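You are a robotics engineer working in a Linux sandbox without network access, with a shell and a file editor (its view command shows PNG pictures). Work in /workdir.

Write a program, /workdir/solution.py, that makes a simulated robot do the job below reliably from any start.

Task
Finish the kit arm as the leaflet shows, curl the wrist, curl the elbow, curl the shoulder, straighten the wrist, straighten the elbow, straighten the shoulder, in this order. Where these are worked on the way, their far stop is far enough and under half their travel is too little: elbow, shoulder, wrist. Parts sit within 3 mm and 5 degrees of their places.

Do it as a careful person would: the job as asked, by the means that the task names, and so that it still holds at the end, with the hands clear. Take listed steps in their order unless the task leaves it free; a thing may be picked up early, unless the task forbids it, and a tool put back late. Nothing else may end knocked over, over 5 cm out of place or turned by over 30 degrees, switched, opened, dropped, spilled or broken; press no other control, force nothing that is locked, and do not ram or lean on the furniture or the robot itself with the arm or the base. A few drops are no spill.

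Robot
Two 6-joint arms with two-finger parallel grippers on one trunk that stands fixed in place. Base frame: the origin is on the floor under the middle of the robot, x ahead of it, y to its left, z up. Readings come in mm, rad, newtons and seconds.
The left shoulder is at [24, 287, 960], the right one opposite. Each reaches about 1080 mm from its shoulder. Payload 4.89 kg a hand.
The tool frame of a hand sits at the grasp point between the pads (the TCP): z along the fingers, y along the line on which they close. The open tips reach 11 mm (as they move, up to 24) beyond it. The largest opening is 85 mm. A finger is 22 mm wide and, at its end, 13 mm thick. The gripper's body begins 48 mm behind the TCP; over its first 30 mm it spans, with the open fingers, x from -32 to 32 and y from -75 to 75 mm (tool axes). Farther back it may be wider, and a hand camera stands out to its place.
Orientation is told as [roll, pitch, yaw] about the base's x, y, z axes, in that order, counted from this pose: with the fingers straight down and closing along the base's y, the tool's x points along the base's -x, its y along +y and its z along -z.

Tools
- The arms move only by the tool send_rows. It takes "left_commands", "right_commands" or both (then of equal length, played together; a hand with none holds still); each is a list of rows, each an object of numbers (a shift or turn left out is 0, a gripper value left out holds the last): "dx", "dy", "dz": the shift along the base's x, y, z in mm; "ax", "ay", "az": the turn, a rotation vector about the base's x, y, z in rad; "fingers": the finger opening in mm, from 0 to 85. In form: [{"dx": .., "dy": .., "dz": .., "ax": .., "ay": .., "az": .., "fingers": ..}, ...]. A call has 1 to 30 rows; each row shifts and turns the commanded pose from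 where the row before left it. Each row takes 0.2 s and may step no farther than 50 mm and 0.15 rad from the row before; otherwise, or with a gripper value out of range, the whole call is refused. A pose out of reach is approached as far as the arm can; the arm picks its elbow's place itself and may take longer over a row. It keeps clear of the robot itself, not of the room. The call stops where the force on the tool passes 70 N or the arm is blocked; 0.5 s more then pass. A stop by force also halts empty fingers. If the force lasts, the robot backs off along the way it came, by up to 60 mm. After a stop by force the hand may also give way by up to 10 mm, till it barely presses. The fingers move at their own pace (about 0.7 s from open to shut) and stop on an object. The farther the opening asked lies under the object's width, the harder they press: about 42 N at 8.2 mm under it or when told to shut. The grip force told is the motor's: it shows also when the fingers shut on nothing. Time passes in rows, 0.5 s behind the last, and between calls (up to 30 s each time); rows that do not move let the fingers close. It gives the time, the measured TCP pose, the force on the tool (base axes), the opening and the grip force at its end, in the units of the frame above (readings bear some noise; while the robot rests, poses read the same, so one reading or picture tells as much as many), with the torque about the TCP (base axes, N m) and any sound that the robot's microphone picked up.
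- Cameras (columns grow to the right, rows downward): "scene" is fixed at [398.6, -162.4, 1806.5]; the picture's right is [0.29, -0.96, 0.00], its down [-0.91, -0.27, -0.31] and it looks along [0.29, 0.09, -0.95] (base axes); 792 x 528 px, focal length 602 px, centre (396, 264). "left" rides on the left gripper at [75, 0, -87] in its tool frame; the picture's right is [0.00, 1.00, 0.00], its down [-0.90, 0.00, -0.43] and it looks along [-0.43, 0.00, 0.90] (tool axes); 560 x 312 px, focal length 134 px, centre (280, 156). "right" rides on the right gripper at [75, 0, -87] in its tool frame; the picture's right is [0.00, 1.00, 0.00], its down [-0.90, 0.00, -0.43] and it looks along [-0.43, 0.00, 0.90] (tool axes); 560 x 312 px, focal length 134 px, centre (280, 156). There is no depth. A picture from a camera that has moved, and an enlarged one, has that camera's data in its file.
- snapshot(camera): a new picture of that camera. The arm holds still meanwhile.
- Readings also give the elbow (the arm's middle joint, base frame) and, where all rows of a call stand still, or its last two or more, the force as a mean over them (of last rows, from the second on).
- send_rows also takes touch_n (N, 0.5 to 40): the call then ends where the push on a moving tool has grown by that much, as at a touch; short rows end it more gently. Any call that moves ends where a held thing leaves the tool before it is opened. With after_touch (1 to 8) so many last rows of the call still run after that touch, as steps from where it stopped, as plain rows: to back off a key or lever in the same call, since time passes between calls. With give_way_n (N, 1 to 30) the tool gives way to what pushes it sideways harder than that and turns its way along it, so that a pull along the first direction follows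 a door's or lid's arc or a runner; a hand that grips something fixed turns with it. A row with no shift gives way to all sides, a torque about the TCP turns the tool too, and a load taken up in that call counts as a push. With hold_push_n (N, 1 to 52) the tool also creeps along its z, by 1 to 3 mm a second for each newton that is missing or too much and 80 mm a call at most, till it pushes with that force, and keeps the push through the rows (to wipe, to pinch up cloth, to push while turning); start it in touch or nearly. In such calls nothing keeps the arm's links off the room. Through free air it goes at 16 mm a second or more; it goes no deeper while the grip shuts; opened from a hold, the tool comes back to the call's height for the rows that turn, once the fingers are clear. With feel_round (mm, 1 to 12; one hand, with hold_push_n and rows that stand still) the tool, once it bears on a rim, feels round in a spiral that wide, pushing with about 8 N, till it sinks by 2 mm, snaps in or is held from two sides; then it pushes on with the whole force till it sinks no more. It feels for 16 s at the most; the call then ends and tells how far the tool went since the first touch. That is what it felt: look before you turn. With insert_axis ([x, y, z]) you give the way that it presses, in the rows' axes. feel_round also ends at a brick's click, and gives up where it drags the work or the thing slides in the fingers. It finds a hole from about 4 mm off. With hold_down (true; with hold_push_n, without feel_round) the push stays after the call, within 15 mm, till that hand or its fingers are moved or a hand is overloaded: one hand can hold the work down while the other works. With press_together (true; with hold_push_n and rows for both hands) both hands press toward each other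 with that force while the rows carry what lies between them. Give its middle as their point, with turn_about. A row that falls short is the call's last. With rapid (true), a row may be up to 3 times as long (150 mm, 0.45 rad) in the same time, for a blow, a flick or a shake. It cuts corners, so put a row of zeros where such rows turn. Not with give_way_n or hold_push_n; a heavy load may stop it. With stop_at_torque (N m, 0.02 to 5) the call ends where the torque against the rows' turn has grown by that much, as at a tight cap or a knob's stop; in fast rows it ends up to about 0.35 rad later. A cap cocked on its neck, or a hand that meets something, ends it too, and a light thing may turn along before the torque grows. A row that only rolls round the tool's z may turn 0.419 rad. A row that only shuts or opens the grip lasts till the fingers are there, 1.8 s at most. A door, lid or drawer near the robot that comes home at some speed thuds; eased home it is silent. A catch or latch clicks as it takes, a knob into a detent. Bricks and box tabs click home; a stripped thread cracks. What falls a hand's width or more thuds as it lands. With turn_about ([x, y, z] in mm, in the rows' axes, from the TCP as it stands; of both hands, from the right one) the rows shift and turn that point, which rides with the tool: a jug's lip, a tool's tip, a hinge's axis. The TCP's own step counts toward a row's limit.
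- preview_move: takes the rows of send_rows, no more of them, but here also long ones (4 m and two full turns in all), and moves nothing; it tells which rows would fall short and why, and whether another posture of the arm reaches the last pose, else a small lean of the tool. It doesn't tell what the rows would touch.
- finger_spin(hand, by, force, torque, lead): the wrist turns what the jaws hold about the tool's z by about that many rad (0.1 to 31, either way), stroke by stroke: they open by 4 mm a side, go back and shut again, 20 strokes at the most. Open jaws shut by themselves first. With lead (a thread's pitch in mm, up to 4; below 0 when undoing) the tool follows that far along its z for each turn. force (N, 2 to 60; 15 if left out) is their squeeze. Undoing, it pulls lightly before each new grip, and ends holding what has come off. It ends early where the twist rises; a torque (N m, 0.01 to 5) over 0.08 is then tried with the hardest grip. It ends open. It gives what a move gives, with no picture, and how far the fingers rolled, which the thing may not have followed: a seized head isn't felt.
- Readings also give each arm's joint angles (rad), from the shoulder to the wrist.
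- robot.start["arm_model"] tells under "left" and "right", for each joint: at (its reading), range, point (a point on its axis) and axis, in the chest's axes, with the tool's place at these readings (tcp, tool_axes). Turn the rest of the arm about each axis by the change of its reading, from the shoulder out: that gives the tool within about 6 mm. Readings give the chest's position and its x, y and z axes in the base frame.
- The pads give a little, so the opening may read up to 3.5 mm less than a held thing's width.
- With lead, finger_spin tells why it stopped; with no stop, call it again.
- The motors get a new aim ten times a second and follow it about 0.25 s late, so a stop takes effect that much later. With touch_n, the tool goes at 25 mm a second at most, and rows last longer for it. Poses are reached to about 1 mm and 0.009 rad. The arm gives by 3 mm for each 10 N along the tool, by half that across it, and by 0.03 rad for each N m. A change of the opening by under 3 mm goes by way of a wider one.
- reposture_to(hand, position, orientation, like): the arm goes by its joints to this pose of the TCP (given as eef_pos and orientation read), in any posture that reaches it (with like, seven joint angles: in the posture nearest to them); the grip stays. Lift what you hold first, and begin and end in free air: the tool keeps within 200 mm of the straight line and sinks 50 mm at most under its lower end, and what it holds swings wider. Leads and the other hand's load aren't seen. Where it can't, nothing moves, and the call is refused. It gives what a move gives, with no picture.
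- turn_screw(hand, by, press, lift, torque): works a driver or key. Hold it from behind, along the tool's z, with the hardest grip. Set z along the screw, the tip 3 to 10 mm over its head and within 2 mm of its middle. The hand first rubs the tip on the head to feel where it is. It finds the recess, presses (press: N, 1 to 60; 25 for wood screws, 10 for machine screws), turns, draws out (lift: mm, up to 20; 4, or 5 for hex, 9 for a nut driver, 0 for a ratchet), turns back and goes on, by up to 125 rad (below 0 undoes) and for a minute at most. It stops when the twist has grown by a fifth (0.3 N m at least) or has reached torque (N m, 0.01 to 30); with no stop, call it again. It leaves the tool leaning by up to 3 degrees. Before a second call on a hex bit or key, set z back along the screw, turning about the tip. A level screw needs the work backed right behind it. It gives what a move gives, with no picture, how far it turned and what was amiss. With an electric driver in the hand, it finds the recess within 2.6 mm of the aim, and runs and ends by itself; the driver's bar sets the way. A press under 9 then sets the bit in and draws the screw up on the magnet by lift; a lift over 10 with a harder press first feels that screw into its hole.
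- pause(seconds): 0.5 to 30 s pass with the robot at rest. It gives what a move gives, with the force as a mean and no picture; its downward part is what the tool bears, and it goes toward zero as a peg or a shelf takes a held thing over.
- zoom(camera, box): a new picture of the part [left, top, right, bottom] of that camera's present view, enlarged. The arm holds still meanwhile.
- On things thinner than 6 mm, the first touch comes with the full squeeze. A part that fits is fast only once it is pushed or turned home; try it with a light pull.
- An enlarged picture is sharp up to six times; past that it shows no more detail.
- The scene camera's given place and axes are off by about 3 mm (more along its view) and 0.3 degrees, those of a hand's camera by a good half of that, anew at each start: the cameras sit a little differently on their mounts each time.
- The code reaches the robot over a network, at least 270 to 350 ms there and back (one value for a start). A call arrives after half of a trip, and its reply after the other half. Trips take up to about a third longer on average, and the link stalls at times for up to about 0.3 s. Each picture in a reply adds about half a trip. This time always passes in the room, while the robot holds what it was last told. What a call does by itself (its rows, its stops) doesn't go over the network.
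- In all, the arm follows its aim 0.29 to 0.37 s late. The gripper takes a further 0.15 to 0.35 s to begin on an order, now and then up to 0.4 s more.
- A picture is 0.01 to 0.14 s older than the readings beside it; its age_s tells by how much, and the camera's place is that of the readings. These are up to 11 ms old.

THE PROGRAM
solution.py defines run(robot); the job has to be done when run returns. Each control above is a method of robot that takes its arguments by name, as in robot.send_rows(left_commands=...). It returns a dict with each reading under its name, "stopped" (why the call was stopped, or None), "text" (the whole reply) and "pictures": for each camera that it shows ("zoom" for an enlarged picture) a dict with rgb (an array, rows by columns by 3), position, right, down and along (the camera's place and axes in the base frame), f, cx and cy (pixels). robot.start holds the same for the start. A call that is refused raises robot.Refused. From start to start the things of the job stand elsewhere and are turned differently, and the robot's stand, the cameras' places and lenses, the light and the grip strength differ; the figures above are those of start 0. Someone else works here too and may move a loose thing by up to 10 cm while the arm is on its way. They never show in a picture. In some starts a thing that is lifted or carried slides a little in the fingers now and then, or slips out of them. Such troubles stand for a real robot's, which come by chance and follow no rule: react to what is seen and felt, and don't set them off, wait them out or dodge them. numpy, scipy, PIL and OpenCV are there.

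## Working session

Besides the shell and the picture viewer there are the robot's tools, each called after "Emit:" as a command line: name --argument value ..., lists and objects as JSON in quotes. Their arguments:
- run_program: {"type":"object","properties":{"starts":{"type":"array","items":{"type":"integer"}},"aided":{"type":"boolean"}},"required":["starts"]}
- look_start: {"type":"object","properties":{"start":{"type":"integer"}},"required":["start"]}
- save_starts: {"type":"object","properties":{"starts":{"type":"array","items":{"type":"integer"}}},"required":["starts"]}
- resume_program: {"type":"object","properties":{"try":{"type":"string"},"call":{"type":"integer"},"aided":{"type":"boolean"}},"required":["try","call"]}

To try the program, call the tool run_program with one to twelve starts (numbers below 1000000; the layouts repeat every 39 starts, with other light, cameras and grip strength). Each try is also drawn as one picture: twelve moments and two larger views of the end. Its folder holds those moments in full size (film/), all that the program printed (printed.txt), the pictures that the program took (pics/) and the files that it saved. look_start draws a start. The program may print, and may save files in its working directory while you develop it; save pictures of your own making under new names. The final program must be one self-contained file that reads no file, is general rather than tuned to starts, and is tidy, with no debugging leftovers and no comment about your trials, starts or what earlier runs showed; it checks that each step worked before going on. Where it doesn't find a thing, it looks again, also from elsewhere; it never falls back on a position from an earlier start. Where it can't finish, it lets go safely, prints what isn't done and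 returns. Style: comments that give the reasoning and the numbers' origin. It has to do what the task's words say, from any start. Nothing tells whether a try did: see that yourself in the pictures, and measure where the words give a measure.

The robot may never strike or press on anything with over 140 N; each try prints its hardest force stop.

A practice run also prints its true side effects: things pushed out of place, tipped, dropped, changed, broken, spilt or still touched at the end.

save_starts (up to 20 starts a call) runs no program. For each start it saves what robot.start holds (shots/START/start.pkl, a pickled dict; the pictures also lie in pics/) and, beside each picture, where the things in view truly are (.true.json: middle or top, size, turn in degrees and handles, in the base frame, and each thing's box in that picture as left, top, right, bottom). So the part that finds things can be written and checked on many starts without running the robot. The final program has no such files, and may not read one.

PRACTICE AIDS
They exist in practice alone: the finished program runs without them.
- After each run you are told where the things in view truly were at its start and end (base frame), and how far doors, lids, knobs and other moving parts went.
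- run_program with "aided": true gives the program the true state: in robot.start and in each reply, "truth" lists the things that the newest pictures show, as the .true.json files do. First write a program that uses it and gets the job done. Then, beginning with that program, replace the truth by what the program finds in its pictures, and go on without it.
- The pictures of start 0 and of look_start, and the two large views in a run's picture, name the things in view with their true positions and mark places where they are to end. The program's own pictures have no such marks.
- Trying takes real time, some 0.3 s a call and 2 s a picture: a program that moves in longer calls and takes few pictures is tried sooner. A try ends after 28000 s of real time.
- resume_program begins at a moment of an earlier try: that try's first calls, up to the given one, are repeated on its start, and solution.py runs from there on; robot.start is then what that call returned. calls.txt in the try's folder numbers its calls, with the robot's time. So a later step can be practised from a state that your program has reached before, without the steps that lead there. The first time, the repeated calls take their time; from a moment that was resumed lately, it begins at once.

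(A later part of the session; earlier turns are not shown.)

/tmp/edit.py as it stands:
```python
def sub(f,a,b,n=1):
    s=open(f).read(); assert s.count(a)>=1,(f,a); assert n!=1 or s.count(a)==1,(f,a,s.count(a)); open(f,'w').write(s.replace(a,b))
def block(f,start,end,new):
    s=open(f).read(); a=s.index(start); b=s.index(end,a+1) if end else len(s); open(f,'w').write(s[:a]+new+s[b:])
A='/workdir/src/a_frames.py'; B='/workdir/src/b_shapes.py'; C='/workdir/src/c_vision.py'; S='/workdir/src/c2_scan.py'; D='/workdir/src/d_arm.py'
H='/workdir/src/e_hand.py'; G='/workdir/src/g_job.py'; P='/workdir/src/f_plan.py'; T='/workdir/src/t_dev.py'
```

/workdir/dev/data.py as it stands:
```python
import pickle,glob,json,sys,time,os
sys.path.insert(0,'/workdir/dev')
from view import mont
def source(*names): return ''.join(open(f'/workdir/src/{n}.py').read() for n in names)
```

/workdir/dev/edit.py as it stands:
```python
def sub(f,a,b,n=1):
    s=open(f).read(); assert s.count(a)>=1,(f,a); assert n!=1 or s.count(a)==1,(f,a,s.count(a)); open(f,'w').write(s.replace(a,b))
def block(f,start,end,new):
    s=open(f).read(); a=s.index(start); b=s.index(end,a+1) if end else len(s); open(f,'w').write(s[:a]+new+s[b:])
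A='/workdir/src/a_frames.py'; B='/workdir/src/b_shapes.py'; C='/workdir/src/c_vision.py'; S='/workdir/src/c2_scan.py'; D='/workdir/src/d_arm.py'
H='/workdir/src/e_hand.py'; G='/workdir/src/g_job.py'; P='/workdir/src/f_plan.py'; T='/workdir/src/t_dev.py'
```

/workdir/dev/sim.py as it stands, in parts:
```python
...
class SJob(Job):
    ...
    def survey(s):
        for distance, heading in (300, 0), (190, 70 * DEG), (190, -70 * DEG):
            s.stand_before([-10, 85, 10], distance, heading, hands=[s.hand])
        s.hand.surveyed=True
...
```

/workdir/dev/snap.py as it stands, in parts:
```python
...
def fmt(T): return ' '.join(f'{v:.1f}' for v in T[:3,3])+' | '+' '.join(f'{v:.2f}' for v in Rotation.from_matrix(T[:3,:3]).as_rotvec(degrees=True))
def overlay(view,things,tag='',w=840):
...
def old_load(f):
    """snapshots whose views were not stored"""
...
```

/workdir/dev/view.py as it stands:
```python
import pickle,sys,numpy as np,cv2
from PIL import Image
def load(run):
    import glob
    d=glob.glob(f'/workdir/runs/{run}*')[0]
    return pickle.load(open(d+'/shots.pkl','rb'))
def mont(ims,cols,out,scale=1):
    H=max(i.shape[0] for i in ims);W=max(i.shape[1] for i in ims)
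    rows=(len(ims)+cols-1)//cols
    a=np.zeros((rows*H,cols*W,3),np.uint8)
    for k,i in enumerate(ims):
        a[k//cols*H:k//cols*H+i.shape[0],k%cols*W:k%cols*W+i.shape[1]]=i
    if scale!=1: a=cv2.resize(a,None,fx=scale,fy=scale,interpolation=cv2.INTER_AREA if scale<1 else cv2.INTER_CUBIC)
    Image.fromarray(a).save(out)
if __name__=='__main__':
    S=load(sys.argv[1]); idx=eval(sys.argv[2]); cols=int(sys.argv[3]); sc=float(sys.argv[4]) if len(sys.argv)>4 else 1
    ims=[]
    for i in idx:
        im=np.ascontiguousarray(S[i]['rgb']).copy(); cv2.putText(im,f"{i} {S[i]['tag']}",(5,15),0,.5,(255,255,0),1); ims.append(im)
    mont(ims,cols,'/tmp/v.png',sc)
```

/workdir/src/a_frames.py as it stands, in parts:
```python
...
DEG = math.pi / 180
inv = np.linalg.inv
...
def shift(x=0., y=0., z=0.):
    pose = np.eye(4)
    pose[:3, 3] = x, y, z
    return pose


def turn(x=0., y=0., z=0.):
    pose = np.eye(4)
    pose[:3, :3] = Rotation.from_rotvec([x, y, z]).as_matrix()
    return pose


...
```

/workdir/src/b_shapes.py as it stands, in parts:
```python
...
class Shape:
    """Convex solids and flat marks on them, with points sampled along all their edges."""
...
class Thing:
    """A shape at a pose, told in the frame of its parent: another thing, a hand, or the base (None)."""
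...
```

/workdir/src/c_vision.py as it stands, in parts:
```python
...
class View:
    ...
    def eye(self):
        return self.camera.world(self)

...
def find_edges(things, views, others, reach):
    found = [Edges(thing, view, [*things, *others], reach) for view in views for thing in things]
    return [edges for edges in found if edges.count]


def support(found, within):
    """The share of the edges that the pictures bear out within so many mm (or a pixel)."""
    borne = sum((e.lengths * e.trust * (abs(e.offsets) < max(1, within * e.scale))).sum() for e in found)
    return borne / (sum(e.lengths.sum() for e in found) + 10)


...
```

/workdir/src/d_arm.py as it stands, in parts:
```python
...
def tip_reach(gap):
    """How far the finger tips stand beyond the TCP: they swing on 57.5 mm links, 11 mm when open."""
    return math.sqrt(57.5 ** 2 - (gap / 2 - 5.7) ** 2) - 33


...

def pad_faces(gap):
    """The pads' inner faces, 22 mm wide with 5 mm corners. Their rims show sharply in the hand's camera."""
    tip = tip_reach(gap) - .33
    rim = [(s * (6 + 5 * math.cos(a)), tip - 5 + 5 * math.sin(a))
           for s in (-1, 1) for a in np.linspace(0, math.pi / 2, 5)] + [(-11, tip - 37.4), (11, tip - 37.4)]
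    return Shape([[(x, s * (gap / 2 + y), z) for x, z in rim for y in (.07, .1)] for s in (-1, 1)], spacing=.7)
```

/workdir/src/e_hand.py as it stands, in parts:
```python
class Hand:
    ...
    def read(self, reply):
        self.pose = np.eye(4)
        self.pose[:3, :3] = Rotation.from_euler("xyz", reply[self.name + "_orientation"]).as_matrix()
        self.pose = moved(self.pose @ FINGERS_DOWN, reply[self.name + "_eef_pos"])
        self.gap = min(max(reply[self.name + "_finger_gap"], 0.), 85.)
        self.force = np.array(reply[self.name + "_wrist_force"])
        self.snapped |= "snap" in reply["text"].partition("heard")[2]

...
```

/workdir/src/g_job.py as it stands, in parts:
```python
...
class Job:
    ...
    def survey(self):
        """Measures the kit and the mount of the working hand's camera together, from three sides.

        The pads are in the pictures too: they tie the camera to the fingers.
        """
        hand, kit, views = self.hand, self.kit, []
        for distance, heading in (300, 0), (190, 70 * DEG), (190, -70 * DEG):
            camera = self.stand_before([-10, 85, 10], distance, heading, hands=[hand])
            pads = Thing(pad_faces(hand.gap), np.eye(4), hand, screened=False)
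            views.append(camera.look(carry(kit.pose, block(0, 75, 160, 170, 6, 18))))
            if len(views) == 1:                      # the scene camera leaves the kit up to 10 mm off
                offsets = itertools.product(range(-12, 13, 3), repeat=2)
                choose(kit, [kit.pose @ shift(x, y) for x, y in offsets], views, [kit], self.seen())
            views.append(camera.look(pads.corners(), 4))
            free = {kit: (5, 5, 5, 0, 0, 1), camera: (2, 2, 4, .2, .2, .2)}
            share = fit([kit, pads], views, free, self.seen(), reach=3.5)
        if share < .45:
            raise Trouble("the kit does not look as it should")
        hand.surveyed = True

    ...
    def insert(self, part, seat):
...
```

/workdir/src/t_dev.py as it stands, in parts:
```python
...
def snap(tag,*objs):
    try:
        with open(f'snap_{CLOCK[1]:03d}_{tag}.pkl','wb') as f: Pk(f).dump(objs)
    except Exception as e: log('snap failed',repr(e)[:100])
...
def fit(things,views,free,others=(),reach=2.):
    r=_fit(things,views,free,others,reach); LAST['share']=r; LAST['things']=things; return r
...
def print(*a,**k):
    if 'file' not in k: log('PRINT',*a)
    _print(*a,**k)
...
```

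```bash
cd /workdir; cat > dev/x1.py <<'E'
exec(open('/workdir/dev/snap.py').read())
ims=[]
for f in sorted(glob.glob('/workdir/runs/016*/snap*survey.pkl')):
    views,things,kit,hand=old_load(f); cam=hand.camera; k0=kit.pose
    others=things[:-1]
    cam.pose=cam.told; 
    s=fit([kit],views,{kit:(5,5,5,0,0,1),cam:(2,2,4,.2,.2,.2)},others,reach=2)
    print(f,'kit only',f'{s:.2f}',fmt(kit.pose),' cam',fmt(inv(cam.told)@cam.pose))
    full=pad_faces(85.)
    for v in views[1::2]:
      two=[Thing(Shape([sol],spacing=.7),np.eye(4),hand,screened=False) for sol in full.solids]
      for p in two:
        s=fit([p],[v],{p:(2,2,2,0,0,0)},others,reach=2.5)
        print('   ',f'{s:.2f}',fmt(p.pose))
    ims.append(overlay(views[3],two,w=1400))
    for gap in (85,85.5,86,86.5,87):
        pads=Thing(pad_faces(gap),np.eye(4),hand,screened=False)
        cam.pose=cam.told; kit.pose=k0
        s=fit([kit,pads],views,{kit:(5,5,5,0,0,1),cam:(2,2,4,.2,.2,.2)},others,reach=3)
        print('  ',gap,f'{s:.2f} pads {support(find_edges([pads],views[1::2],others,.4),.3):.2f}',fmt(kit.pose),' cam',fmt(inv(cam.told)@cam.pose))
mont(ims,1,'/tmp/v.png',1)
E
python dev/x1.py
```

```text
/workdir/runs/016_start10/snap_020_survey.pkl kit only 0.74 508.0 49.1 741.9 | -0.00 0.00 0.02  cam -0.2 0.7 0.8 | 0.22 -0.05 0.05
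    0.54 2.0 -1.2 -0.1 | 0.00 0.00 -0.00
    0.56 1.8 -1.1 0.1 | 0.00 -0.00 0.00
    0.45 1.9 -1.3 0.0 | 0.00 0.00 -0.00
    0.56 2.0 -1.2 -0.0 | 0.00 -0.00 0.00
    0.56 1.7 -1.5 0.2 | 0.00 0.00 -0.00
    0.51 2.0 -1.2 -0.0 | 0.00 -0.00 0.00
   85 0.73 pads 0.41 509.1 49.3 742.5 | -0.00 0.00 0.76  cam 0.0 1.2 0.2 | 0.29 0.04 -0.67
   85.5 0.73 pads 0.40 508.7 49.5 743.6 | 0.00 0.00 0.44  cam -0.3 2.3 -0.6 | 0.41 0.09 -0.33
   86 0.74 pads 0.39 508.6 49.6 744.0 | 0.00 0.00 0.39  cam -0.3 2.1 -1.2 | 0.33 0.10 -0.28
   86.5 0.71 pads 0.42 509.3 49.6 744.0 | 0.00 0.00 0.80  cam 0.1 2.8 -0.8 | 0.49 0.08 -0.68
   87 0.73 pads 0.43 509.2 49.8 744.4 | 0.00 0.00 0.78  cam 0.1 2.7 -1.4 | 0.42 0.10 -0.66
/workdir/runs/016_start2/snap_020_survey.pkl kit only 0.78 641.6 -6.2 741.4 | 0.00 0.00 -44.77  cam 0.1 -1.2 -0.2 | -0.01 0.16 -0.01
    0.56 2.9 0.1 0.0 | -0.00 -0.00 -0.00
    0.60 2.5 0.4 0.6 | 0.00 -0.00 0.00
    0.50 2.9 0.1 0.1 | -0.00 -0.00 -0.00
    0.59 2.7 0.2 0.4 | 0.00 -0.00 -0.00
    0.59 2.7 -0.1 0.2 | -0.00 -0.00 -0.00
    0.58 2.7 0.2 0.4 | 0.00 -0.00 0.00
   85 0.78 pads 0.62 641.5 -6.1 741.7 | 0.00 0.00 -44.88  cam 0.2 -0.3 -0.1 | 0.16 0.12 0.10
   85.5 0.79 pads 0.61 641.6 -6.0 742.1 | 0.00 0.00 -44.89  cam 0.2 -0.5 -0.7 | 0.08 0.14 0.11
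   86 0.78 pads 0.61 641.7 -5.9 742.6 | 0.00 0.00 -44.86  cam 0.1 -0.7 -1.3 | -0.01 0.17 0.10
   86.5 0.78 pads 0.59 641.8 -5.9 743.1 | 0.00 0.00 -44.82  cam 0.0 -0.9 -1.9 | -0.09 0.21 0.06
   87 0.78 pads 0.40 642.6 -6.3 743.9 | 0.00 0.00 -44.27  cam -0.3 0.3 -2.5 | 0.08 0.41 -0.45
```

View /tmp/v.png

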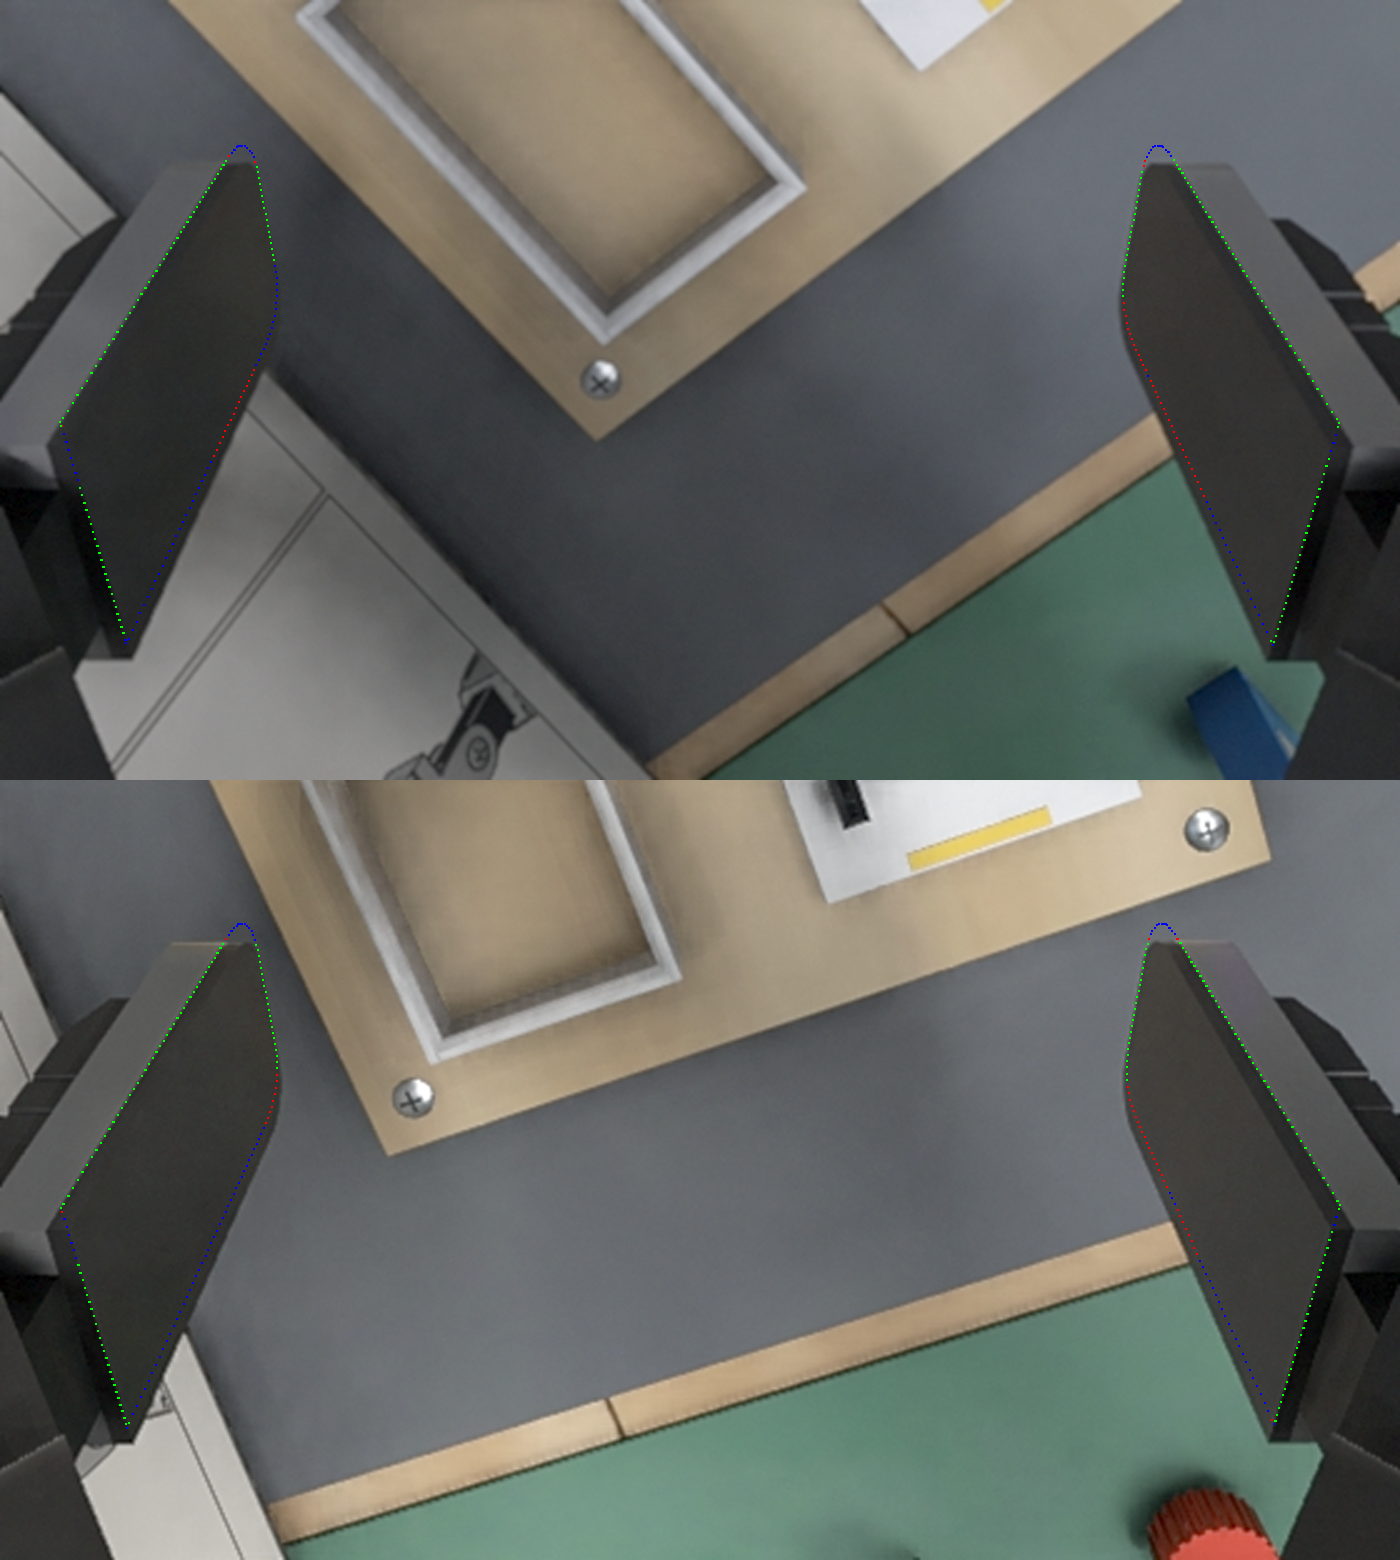

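```bash
cd /workdir; cat > dev/x1.py <<'E'
exec(open('/workdir/dev/snap.py').read())
def fingers(gap,t1,t2):
    tip = tip_reach(gap) - .33
    rim = [(s * (6 + 5 * math.cos(a)), tip - 5 + 5 * math.sin(a))
           for s in (-1, 1) for a in np.linspace(0, math.pi / 2, 5)] + [(-11, tip - 37.4), (11, tip - 37.4)]
    return Shape([[(x, s * (gap / 2 + y), z) for x, z in rim for y in ys] for s in (-1, 1) for ys in ((.07,t1),(t1,t2))], spacing=.7)
f='/workdir/runs/016_start2/snap_020_survey.pkl'
views,things,kit,hand=old_load(f); cam=hand.camera; k0=kit.pose; others=things[:-1]
def sup(t1,t2): 
    e=find_edges([Thing(fingers(85,t1,t2),np.eye(4),hand,screened=False)],views[1::2],others,.4); return support(e,.12)
print([(round(t,1),round(sup(t,7.5),2)) for t in np.arange(.8,2.4,.1)])
print([(round(t,1),round(sup(1.3,t),2)) for t in np.arange(5,9,.2)])
p=Thing(fingers(85,1.3,7.5),np.eye(4),hand,screened=False)
mont([overlay(v,[p],w=1400) for v in views[3::2]],1,'/tmp/v.png',1)
E
python dev/x1.py | sed 's/np.float64//g'
```

```text
[((0.8), (0.34)), ((0.9), (0.34)), ((1.0), (0.34)), ((1.1), (0.34)), ((1.2), (0.34)), ((1.3), (0.34)), ((1.4), (0.46)), ((1.5), (0.63)), ((1.6), (0.63)), ((1.7), (0.63)), ((1.8), (0.55)), ((1.9), (0.39)), ((2.0), (0.34)), ((2.1), (0.34)), ((2.2), (0.34)), ((2.3), (0.34))]
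[((5.0), (0.31)), ((5.2), (0.32)), ((5.4), (0.32)), ((5.6), (0.32)), ((5.8), (0.32)), ((6.0), (0.32)), ((6.2), (0.32)), ((6.4), (0.33)), ((6.6), (0.4)), ((6.8), (0.41)), ((7.0), (0.34)), ((7.2), (0.33)), ((7.4), (0.33)), ((7.6), (0.34)), ((7.8), (0.34)), ((8.0), (0.34)), ((8.2), (0.34)), ((8.4), (0.34)), ((8.6), (0.34)), ((8.8), (0.34))]
```

View /tmp/v.png

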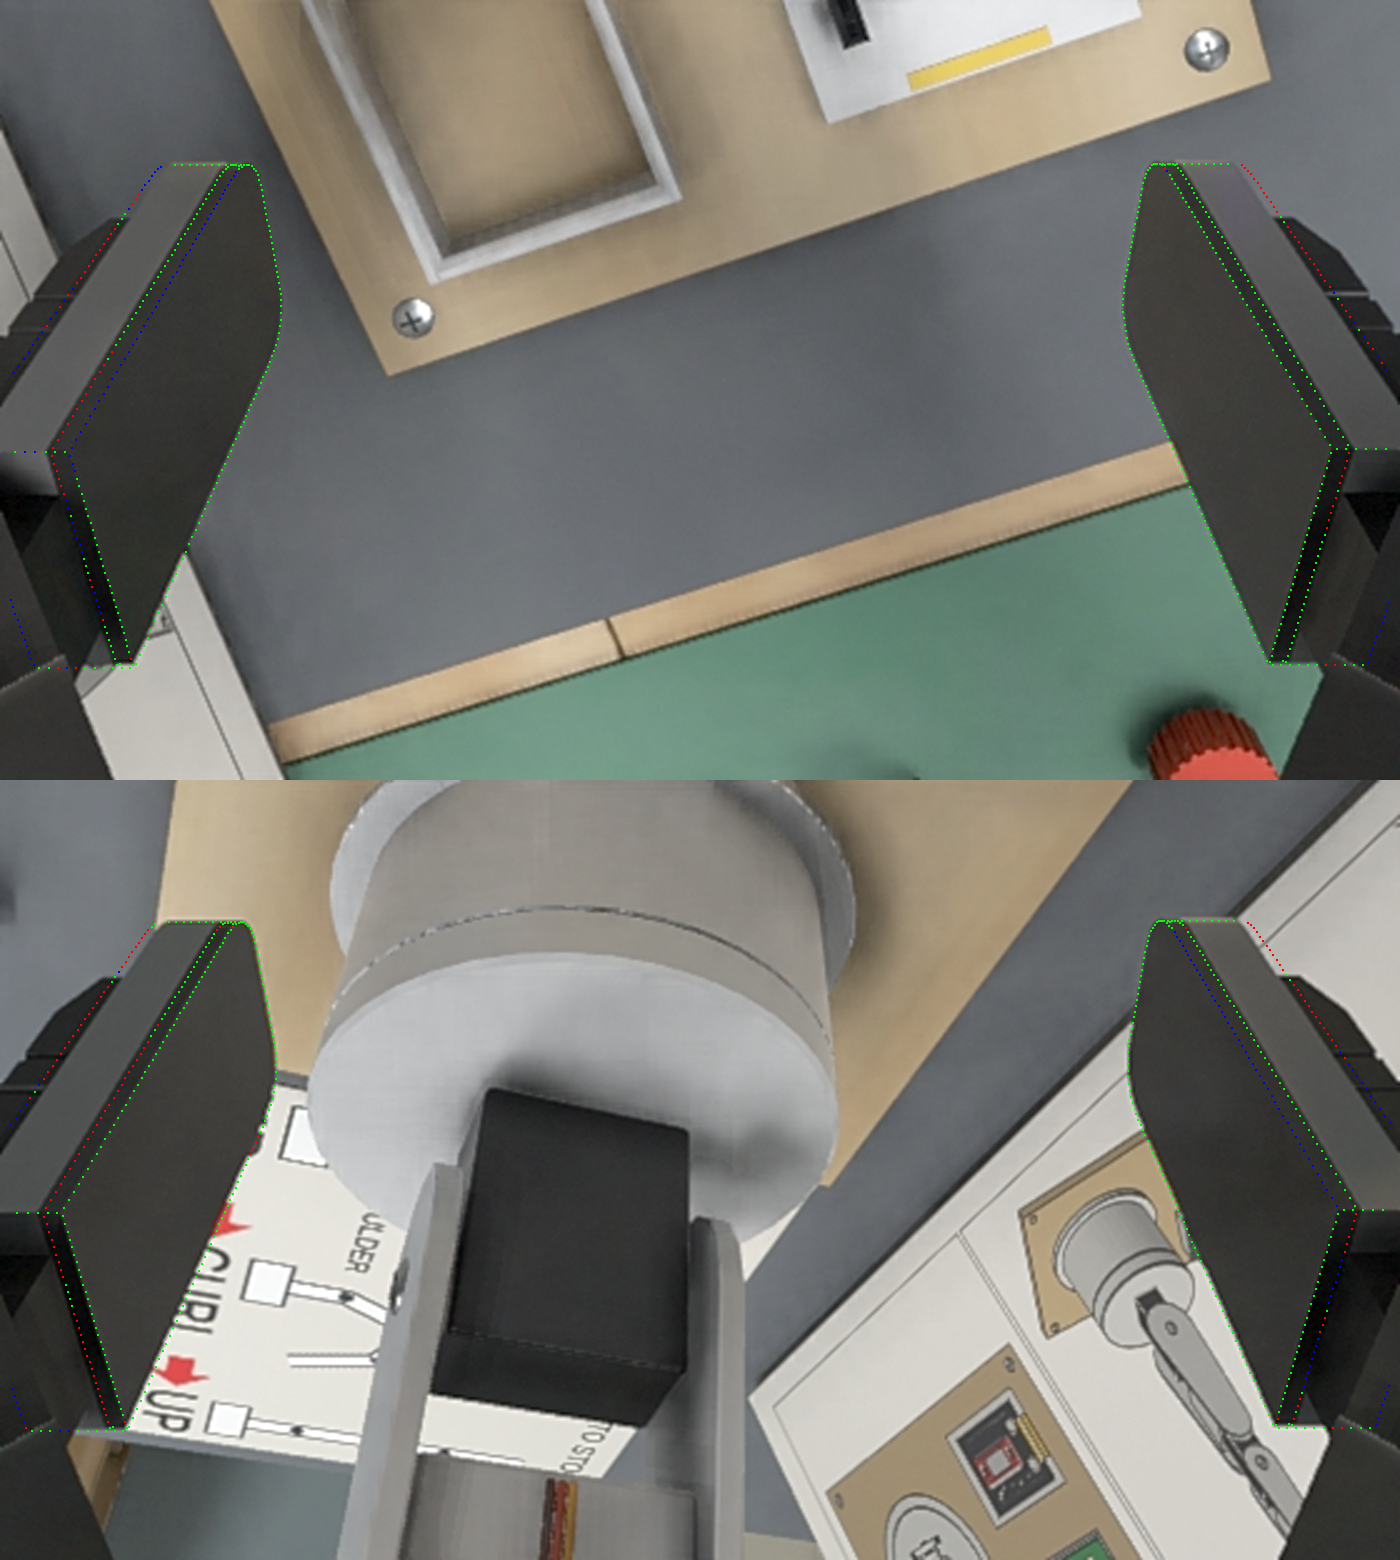

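```bash
cd /workdir; python - <<'E'
import sys; sys.path.insert(0,'/workdir/dev')
from edit import *
block(D,'def pad_faces',None,'''def finger_ends(gap):
    """The fingers as the hand's camera sees them: 22 mm wide with 5 mm corners, 1.6 mm of rubber on 5.1 of metal."""
    tip = tip_reach(gap) - .33
    rim = [(s * (6 + 5 * math.cos(a)), tip - 5 + 5 * math.sin(a))
           for s in (-1, 1) for a in np.linspace(0, math.pi / 2, 5)] + [(-11, tip - 37.4), (11, tip - 37.4)]
    return Shape([[(x, s * (gap / 2 + y), z) for x, z in rim for y in layer]
                  for s in (-1, 1) for layer in ((.07, 1.6), (1.6, 6.7))], spacing=1.4)
''')
sub(G,'pad_faces(hand.gap)','finger_ends(85)')
E
cat > dev/x1.py <<'E'
exec(open('/workdir/dev/snap.py').read())
for f in sorted(glob.glob('/workdir/runs/016*/snap*survey.pkl')):
    views,things,kit,hand=old_load(f); cam=hand.camera; k0=kit.pose
    others=things[:-1]; pads=Thing(finger_ends(85),np.eye(4),hand,screened=False); rng=np.random.default_rng(0)
    for n in range(8):
        cam.pose=cam.told@shift(*rng.normal(0,1.2,3)*(n>0))@turn(*rng.normal(0,.15*DEG,3)*(n>0)); kit.pose=k0; c0=cam.pose
        for sel in (views[:2],views[:4],views):
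          s=fit([kit,pads],sel,{kit:(5,5,5,0,0,1),cam:(2,2,4,.2,.2,.2)},others,reach=3.5)
        print('  ',f'{s:.2f} pads {support(find_edges([pads],views[1::2],others,.4),.3):.2f}',fmt(kit.pose),' cam',fmt(inv(cam.told)@cam.pose),' from',fmt(inv(cam.told)@c0))
E
python dev/x1.py
```

```text
   0.72 pads 0.53 509.1 49.4 742.4 | -0.00 0.00 0.76  cam 0.1 1.0 0.2 | 0.24 0.01 -0.69  from 0.0 0.0 0.0 | -0.00 -0.00 0.00
   0.72 pads 0.53 509.1 49.4 742.4 | -0.00 0.00 0.76  cam 0.2 1.0 0.2 | 0.24 0.01 -0.69  from 1.6 1.1 -0.8 | -0.19 -0.09 0.01
   0.73 pads 0.53 509.1 49.4 742.4 | -0.00 0.00 0.79  cam 0.1 1.0 0.2 | 0.24 0.03 -0.71  from -2.8 -0.3 -1.5 | -0.11 -0.08 -0.05
   0.72 pads 0.53 509.1 49.4 742.4 | -0.00 0.00 0.76  cam 0.1 1.0 0.2 | 0.24 0.01 -0.69  from 0.5 1.3 -0.2 | 0.20 -0.10 0.05
   0.72 pads 0.53 509.1 49.4 742.4 | -0.00 0.00 0.76  cam 0.1 1.0 0.2 | 0.24 0.01 -0.69  from 1.1 0.1 -0.9 | -0.14 -0.07 0.03
   0.72 pads 0.53 509.1 49.4 742.4 | -0.00 0.00 0.76  cam 0.1 1.0 0.2 | 0.24 0.01 -0.69  from -1.2 -0.3 -0.2 | 0.08 0.03 0.05
   0.72 pads 0.53 509.1 49.4 742.4 | -0.00 0.00 0.76  cam 0.2 1.0 0.2 | 0.24 0.01 -0.69  from -0.8 -0.2 0.9 | 0.22 -0.19 0.23
   0.72 pads 0.53 509.1 49.4 742.4 | -0.00 0.00 0.76  cam 0.2 1.0 0.2 | 0.24 0.01 -0.69  from 1.6 0.9 0.3 | -0.05 0.22 0.29
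   0.78 pads 0.70 641.5 -6.1 741.7 | 0.00 0.00 -44.86  cam 0.2 -0.3 -0.1 | 0.16 0.14 0.08  from 0.0 0.0 -0.0 | -0.00 0.00 0.00
   0.78 pads 0.70 641.5 -6.1 741.7 | 0.00 0.00 -44.86  cam 0.2 -0.3 -0.1 | 0.16 0.14 0.08  from 1.6 1.1 -0.8 | -0.19 -0.09 0.01
   0.78 pads 0.70 641.5 -6.1 741.7 | 0.00 0.00 -44.86  cam 0.2 -0.3 -0.1 | 0.16 0.14 0.08  from -2.8 -0.3 -1.5 | -0.11 -0.08 -0.05
   0.78 pads 0.70 641.5 -6.1 741.7 | 0.00 0.00 -44.86  cam 0.2 -0.3 -0.1 | 0.16 0.14 0.08  from 0.5 1.3 -0.2 | 0.20 -0.10 0.05
   0.78 pads 0.70 641.5 -6.1 741.7 | 0.00 0.00 -44.86  cam 0.2 -0.3 -0.1 | 0.16 0.14 0.08  from 1.1 0.1 -0.9 | -0.14 -0.07 0.03
   0.78 pads 0.70 641.5 -6.1 741.7 | 0.00 0.00 -44.86  cam 0.2 -0.3 -0.1 | 0.16 0.14 0.08  from -1.2 -0.3 -0.2 | 0.08 0.03 0.05
   0.78 pads 0.70 641.5 -6.1 741.7 | 0.00 0.00 -44.86  cam 0.2 -0.3 -0.1 | 0.16 0.14 0.08  from -0.8 -0.2 0.9 | 0.22 -0.19 0.23
   0.78 pads 0.70 641.5 -6.1 741.7 | 0.00 0.00 -44.86  cam 0.2 -0.3 -0.1 | 0.16 0.14 0.08  from 1.6 0.9 0.3 | -0.05 0.22 0.29
```

```bash
cd /workdir; cat > dev/x1.py <<'E'
exec(open('/workdir/dev/snap.py').read())
ims=[]
for f in sorted(glob.glob('/workdir/runs/016*/snap*survey.pkl')):
    views,things,kit,hand=old_load(f); cam=hand.camera; k0=kit.pose
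    others=things[:-1]; both=Thing(finger_ends(85),np.eye(4),hand,screened=False)
    s=fit([kit,both],views,{kit:(5,5,5,0,0,1),cam:(2,2,4,.2,.2,.2)},others,reach=3.5)
    ims.append(overlay(views[3],[both],w=1400))
    cam.pose=cam.told; 
    s=fit([kit],views,{kit:(5,5,5,0,0,1),cam:(2,2,4,.2,.2,.2)},others,reach=2)
    print(f,'kit only',f'{s:.2f}',fmt(kit.pose),' cam',fmt(inv(cam.told)@cam.pose))
    full=finger_ends(85.)
    for v in views[1::2]:
      two=[Thing(Shape(sol,spacing=.7),np.eye(4),hand,screened=False) for sol in (full.solids[:2],full.solids[2:])]
      for p in two:
        s=fit([p],[v],{p:(2,2,2,0,0,0)},others,reach=2.5)
        print('   ',f'{s:.2f}',fmt(p.pose))
      if v is views[3] and len(ims)==1: ims.append(overlay(v,two,w=1400))
mont(ims[:2],1,'/tmp/v.png',1)
E
python dev/x1.py
```

```text
/workdir/runs/016_start10/snap_020_survey.pkl kit only 0.74 508.0 49.1 741.9 | -0.00 0.00 0.02  cam -0.2 0.7 0.7 | 0.22 -0.05 0.05
    0.66 -0.3 -1.4 0.1 | 0.00 0.00 0.00
    0.64 -0.5 -0.9 0.4 | 0.00 0.00 -0.00
    0.54 -0.4 -1.5 0.2 | 0.00 0.00 0.00
    0.64 -0.3 -1.1 0.2 | 0.00 0.00 -0.00
    0.70 -0.5 -1.5 0.3 | 0.00 0.00 0.00
    0.58 -0.5 -0.9 0.3 | 0.00 0.00 -0.00
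/workdir/runs/016_start2/snap_020_survey.pkl kit only 0.78 641.6 -6.2 741.4 | 0.00 0.00 -44.77  cam 0.1 -1.2 -0.2 | -0.01 0.16 -0.01
    0.70 0.7 0.1 0.0 | -0.00 -0.00 -0.00
    0.67 0.3 0.4 0.6 | -0.00 0.00 -0.00
    0.60 0.6 0.0 0.1 | -0.00 -0.00 -0.00
    0.74 0.4 0.3 0.5 | -0.00 0.00 -0.00
    0.77 0.5 -0.1 0.3 | -0.00 -0.00 0.00
    0.65 0.3 0.4 0.6 | 0.00 0.00 -0.00
```

View /tmp/v.png

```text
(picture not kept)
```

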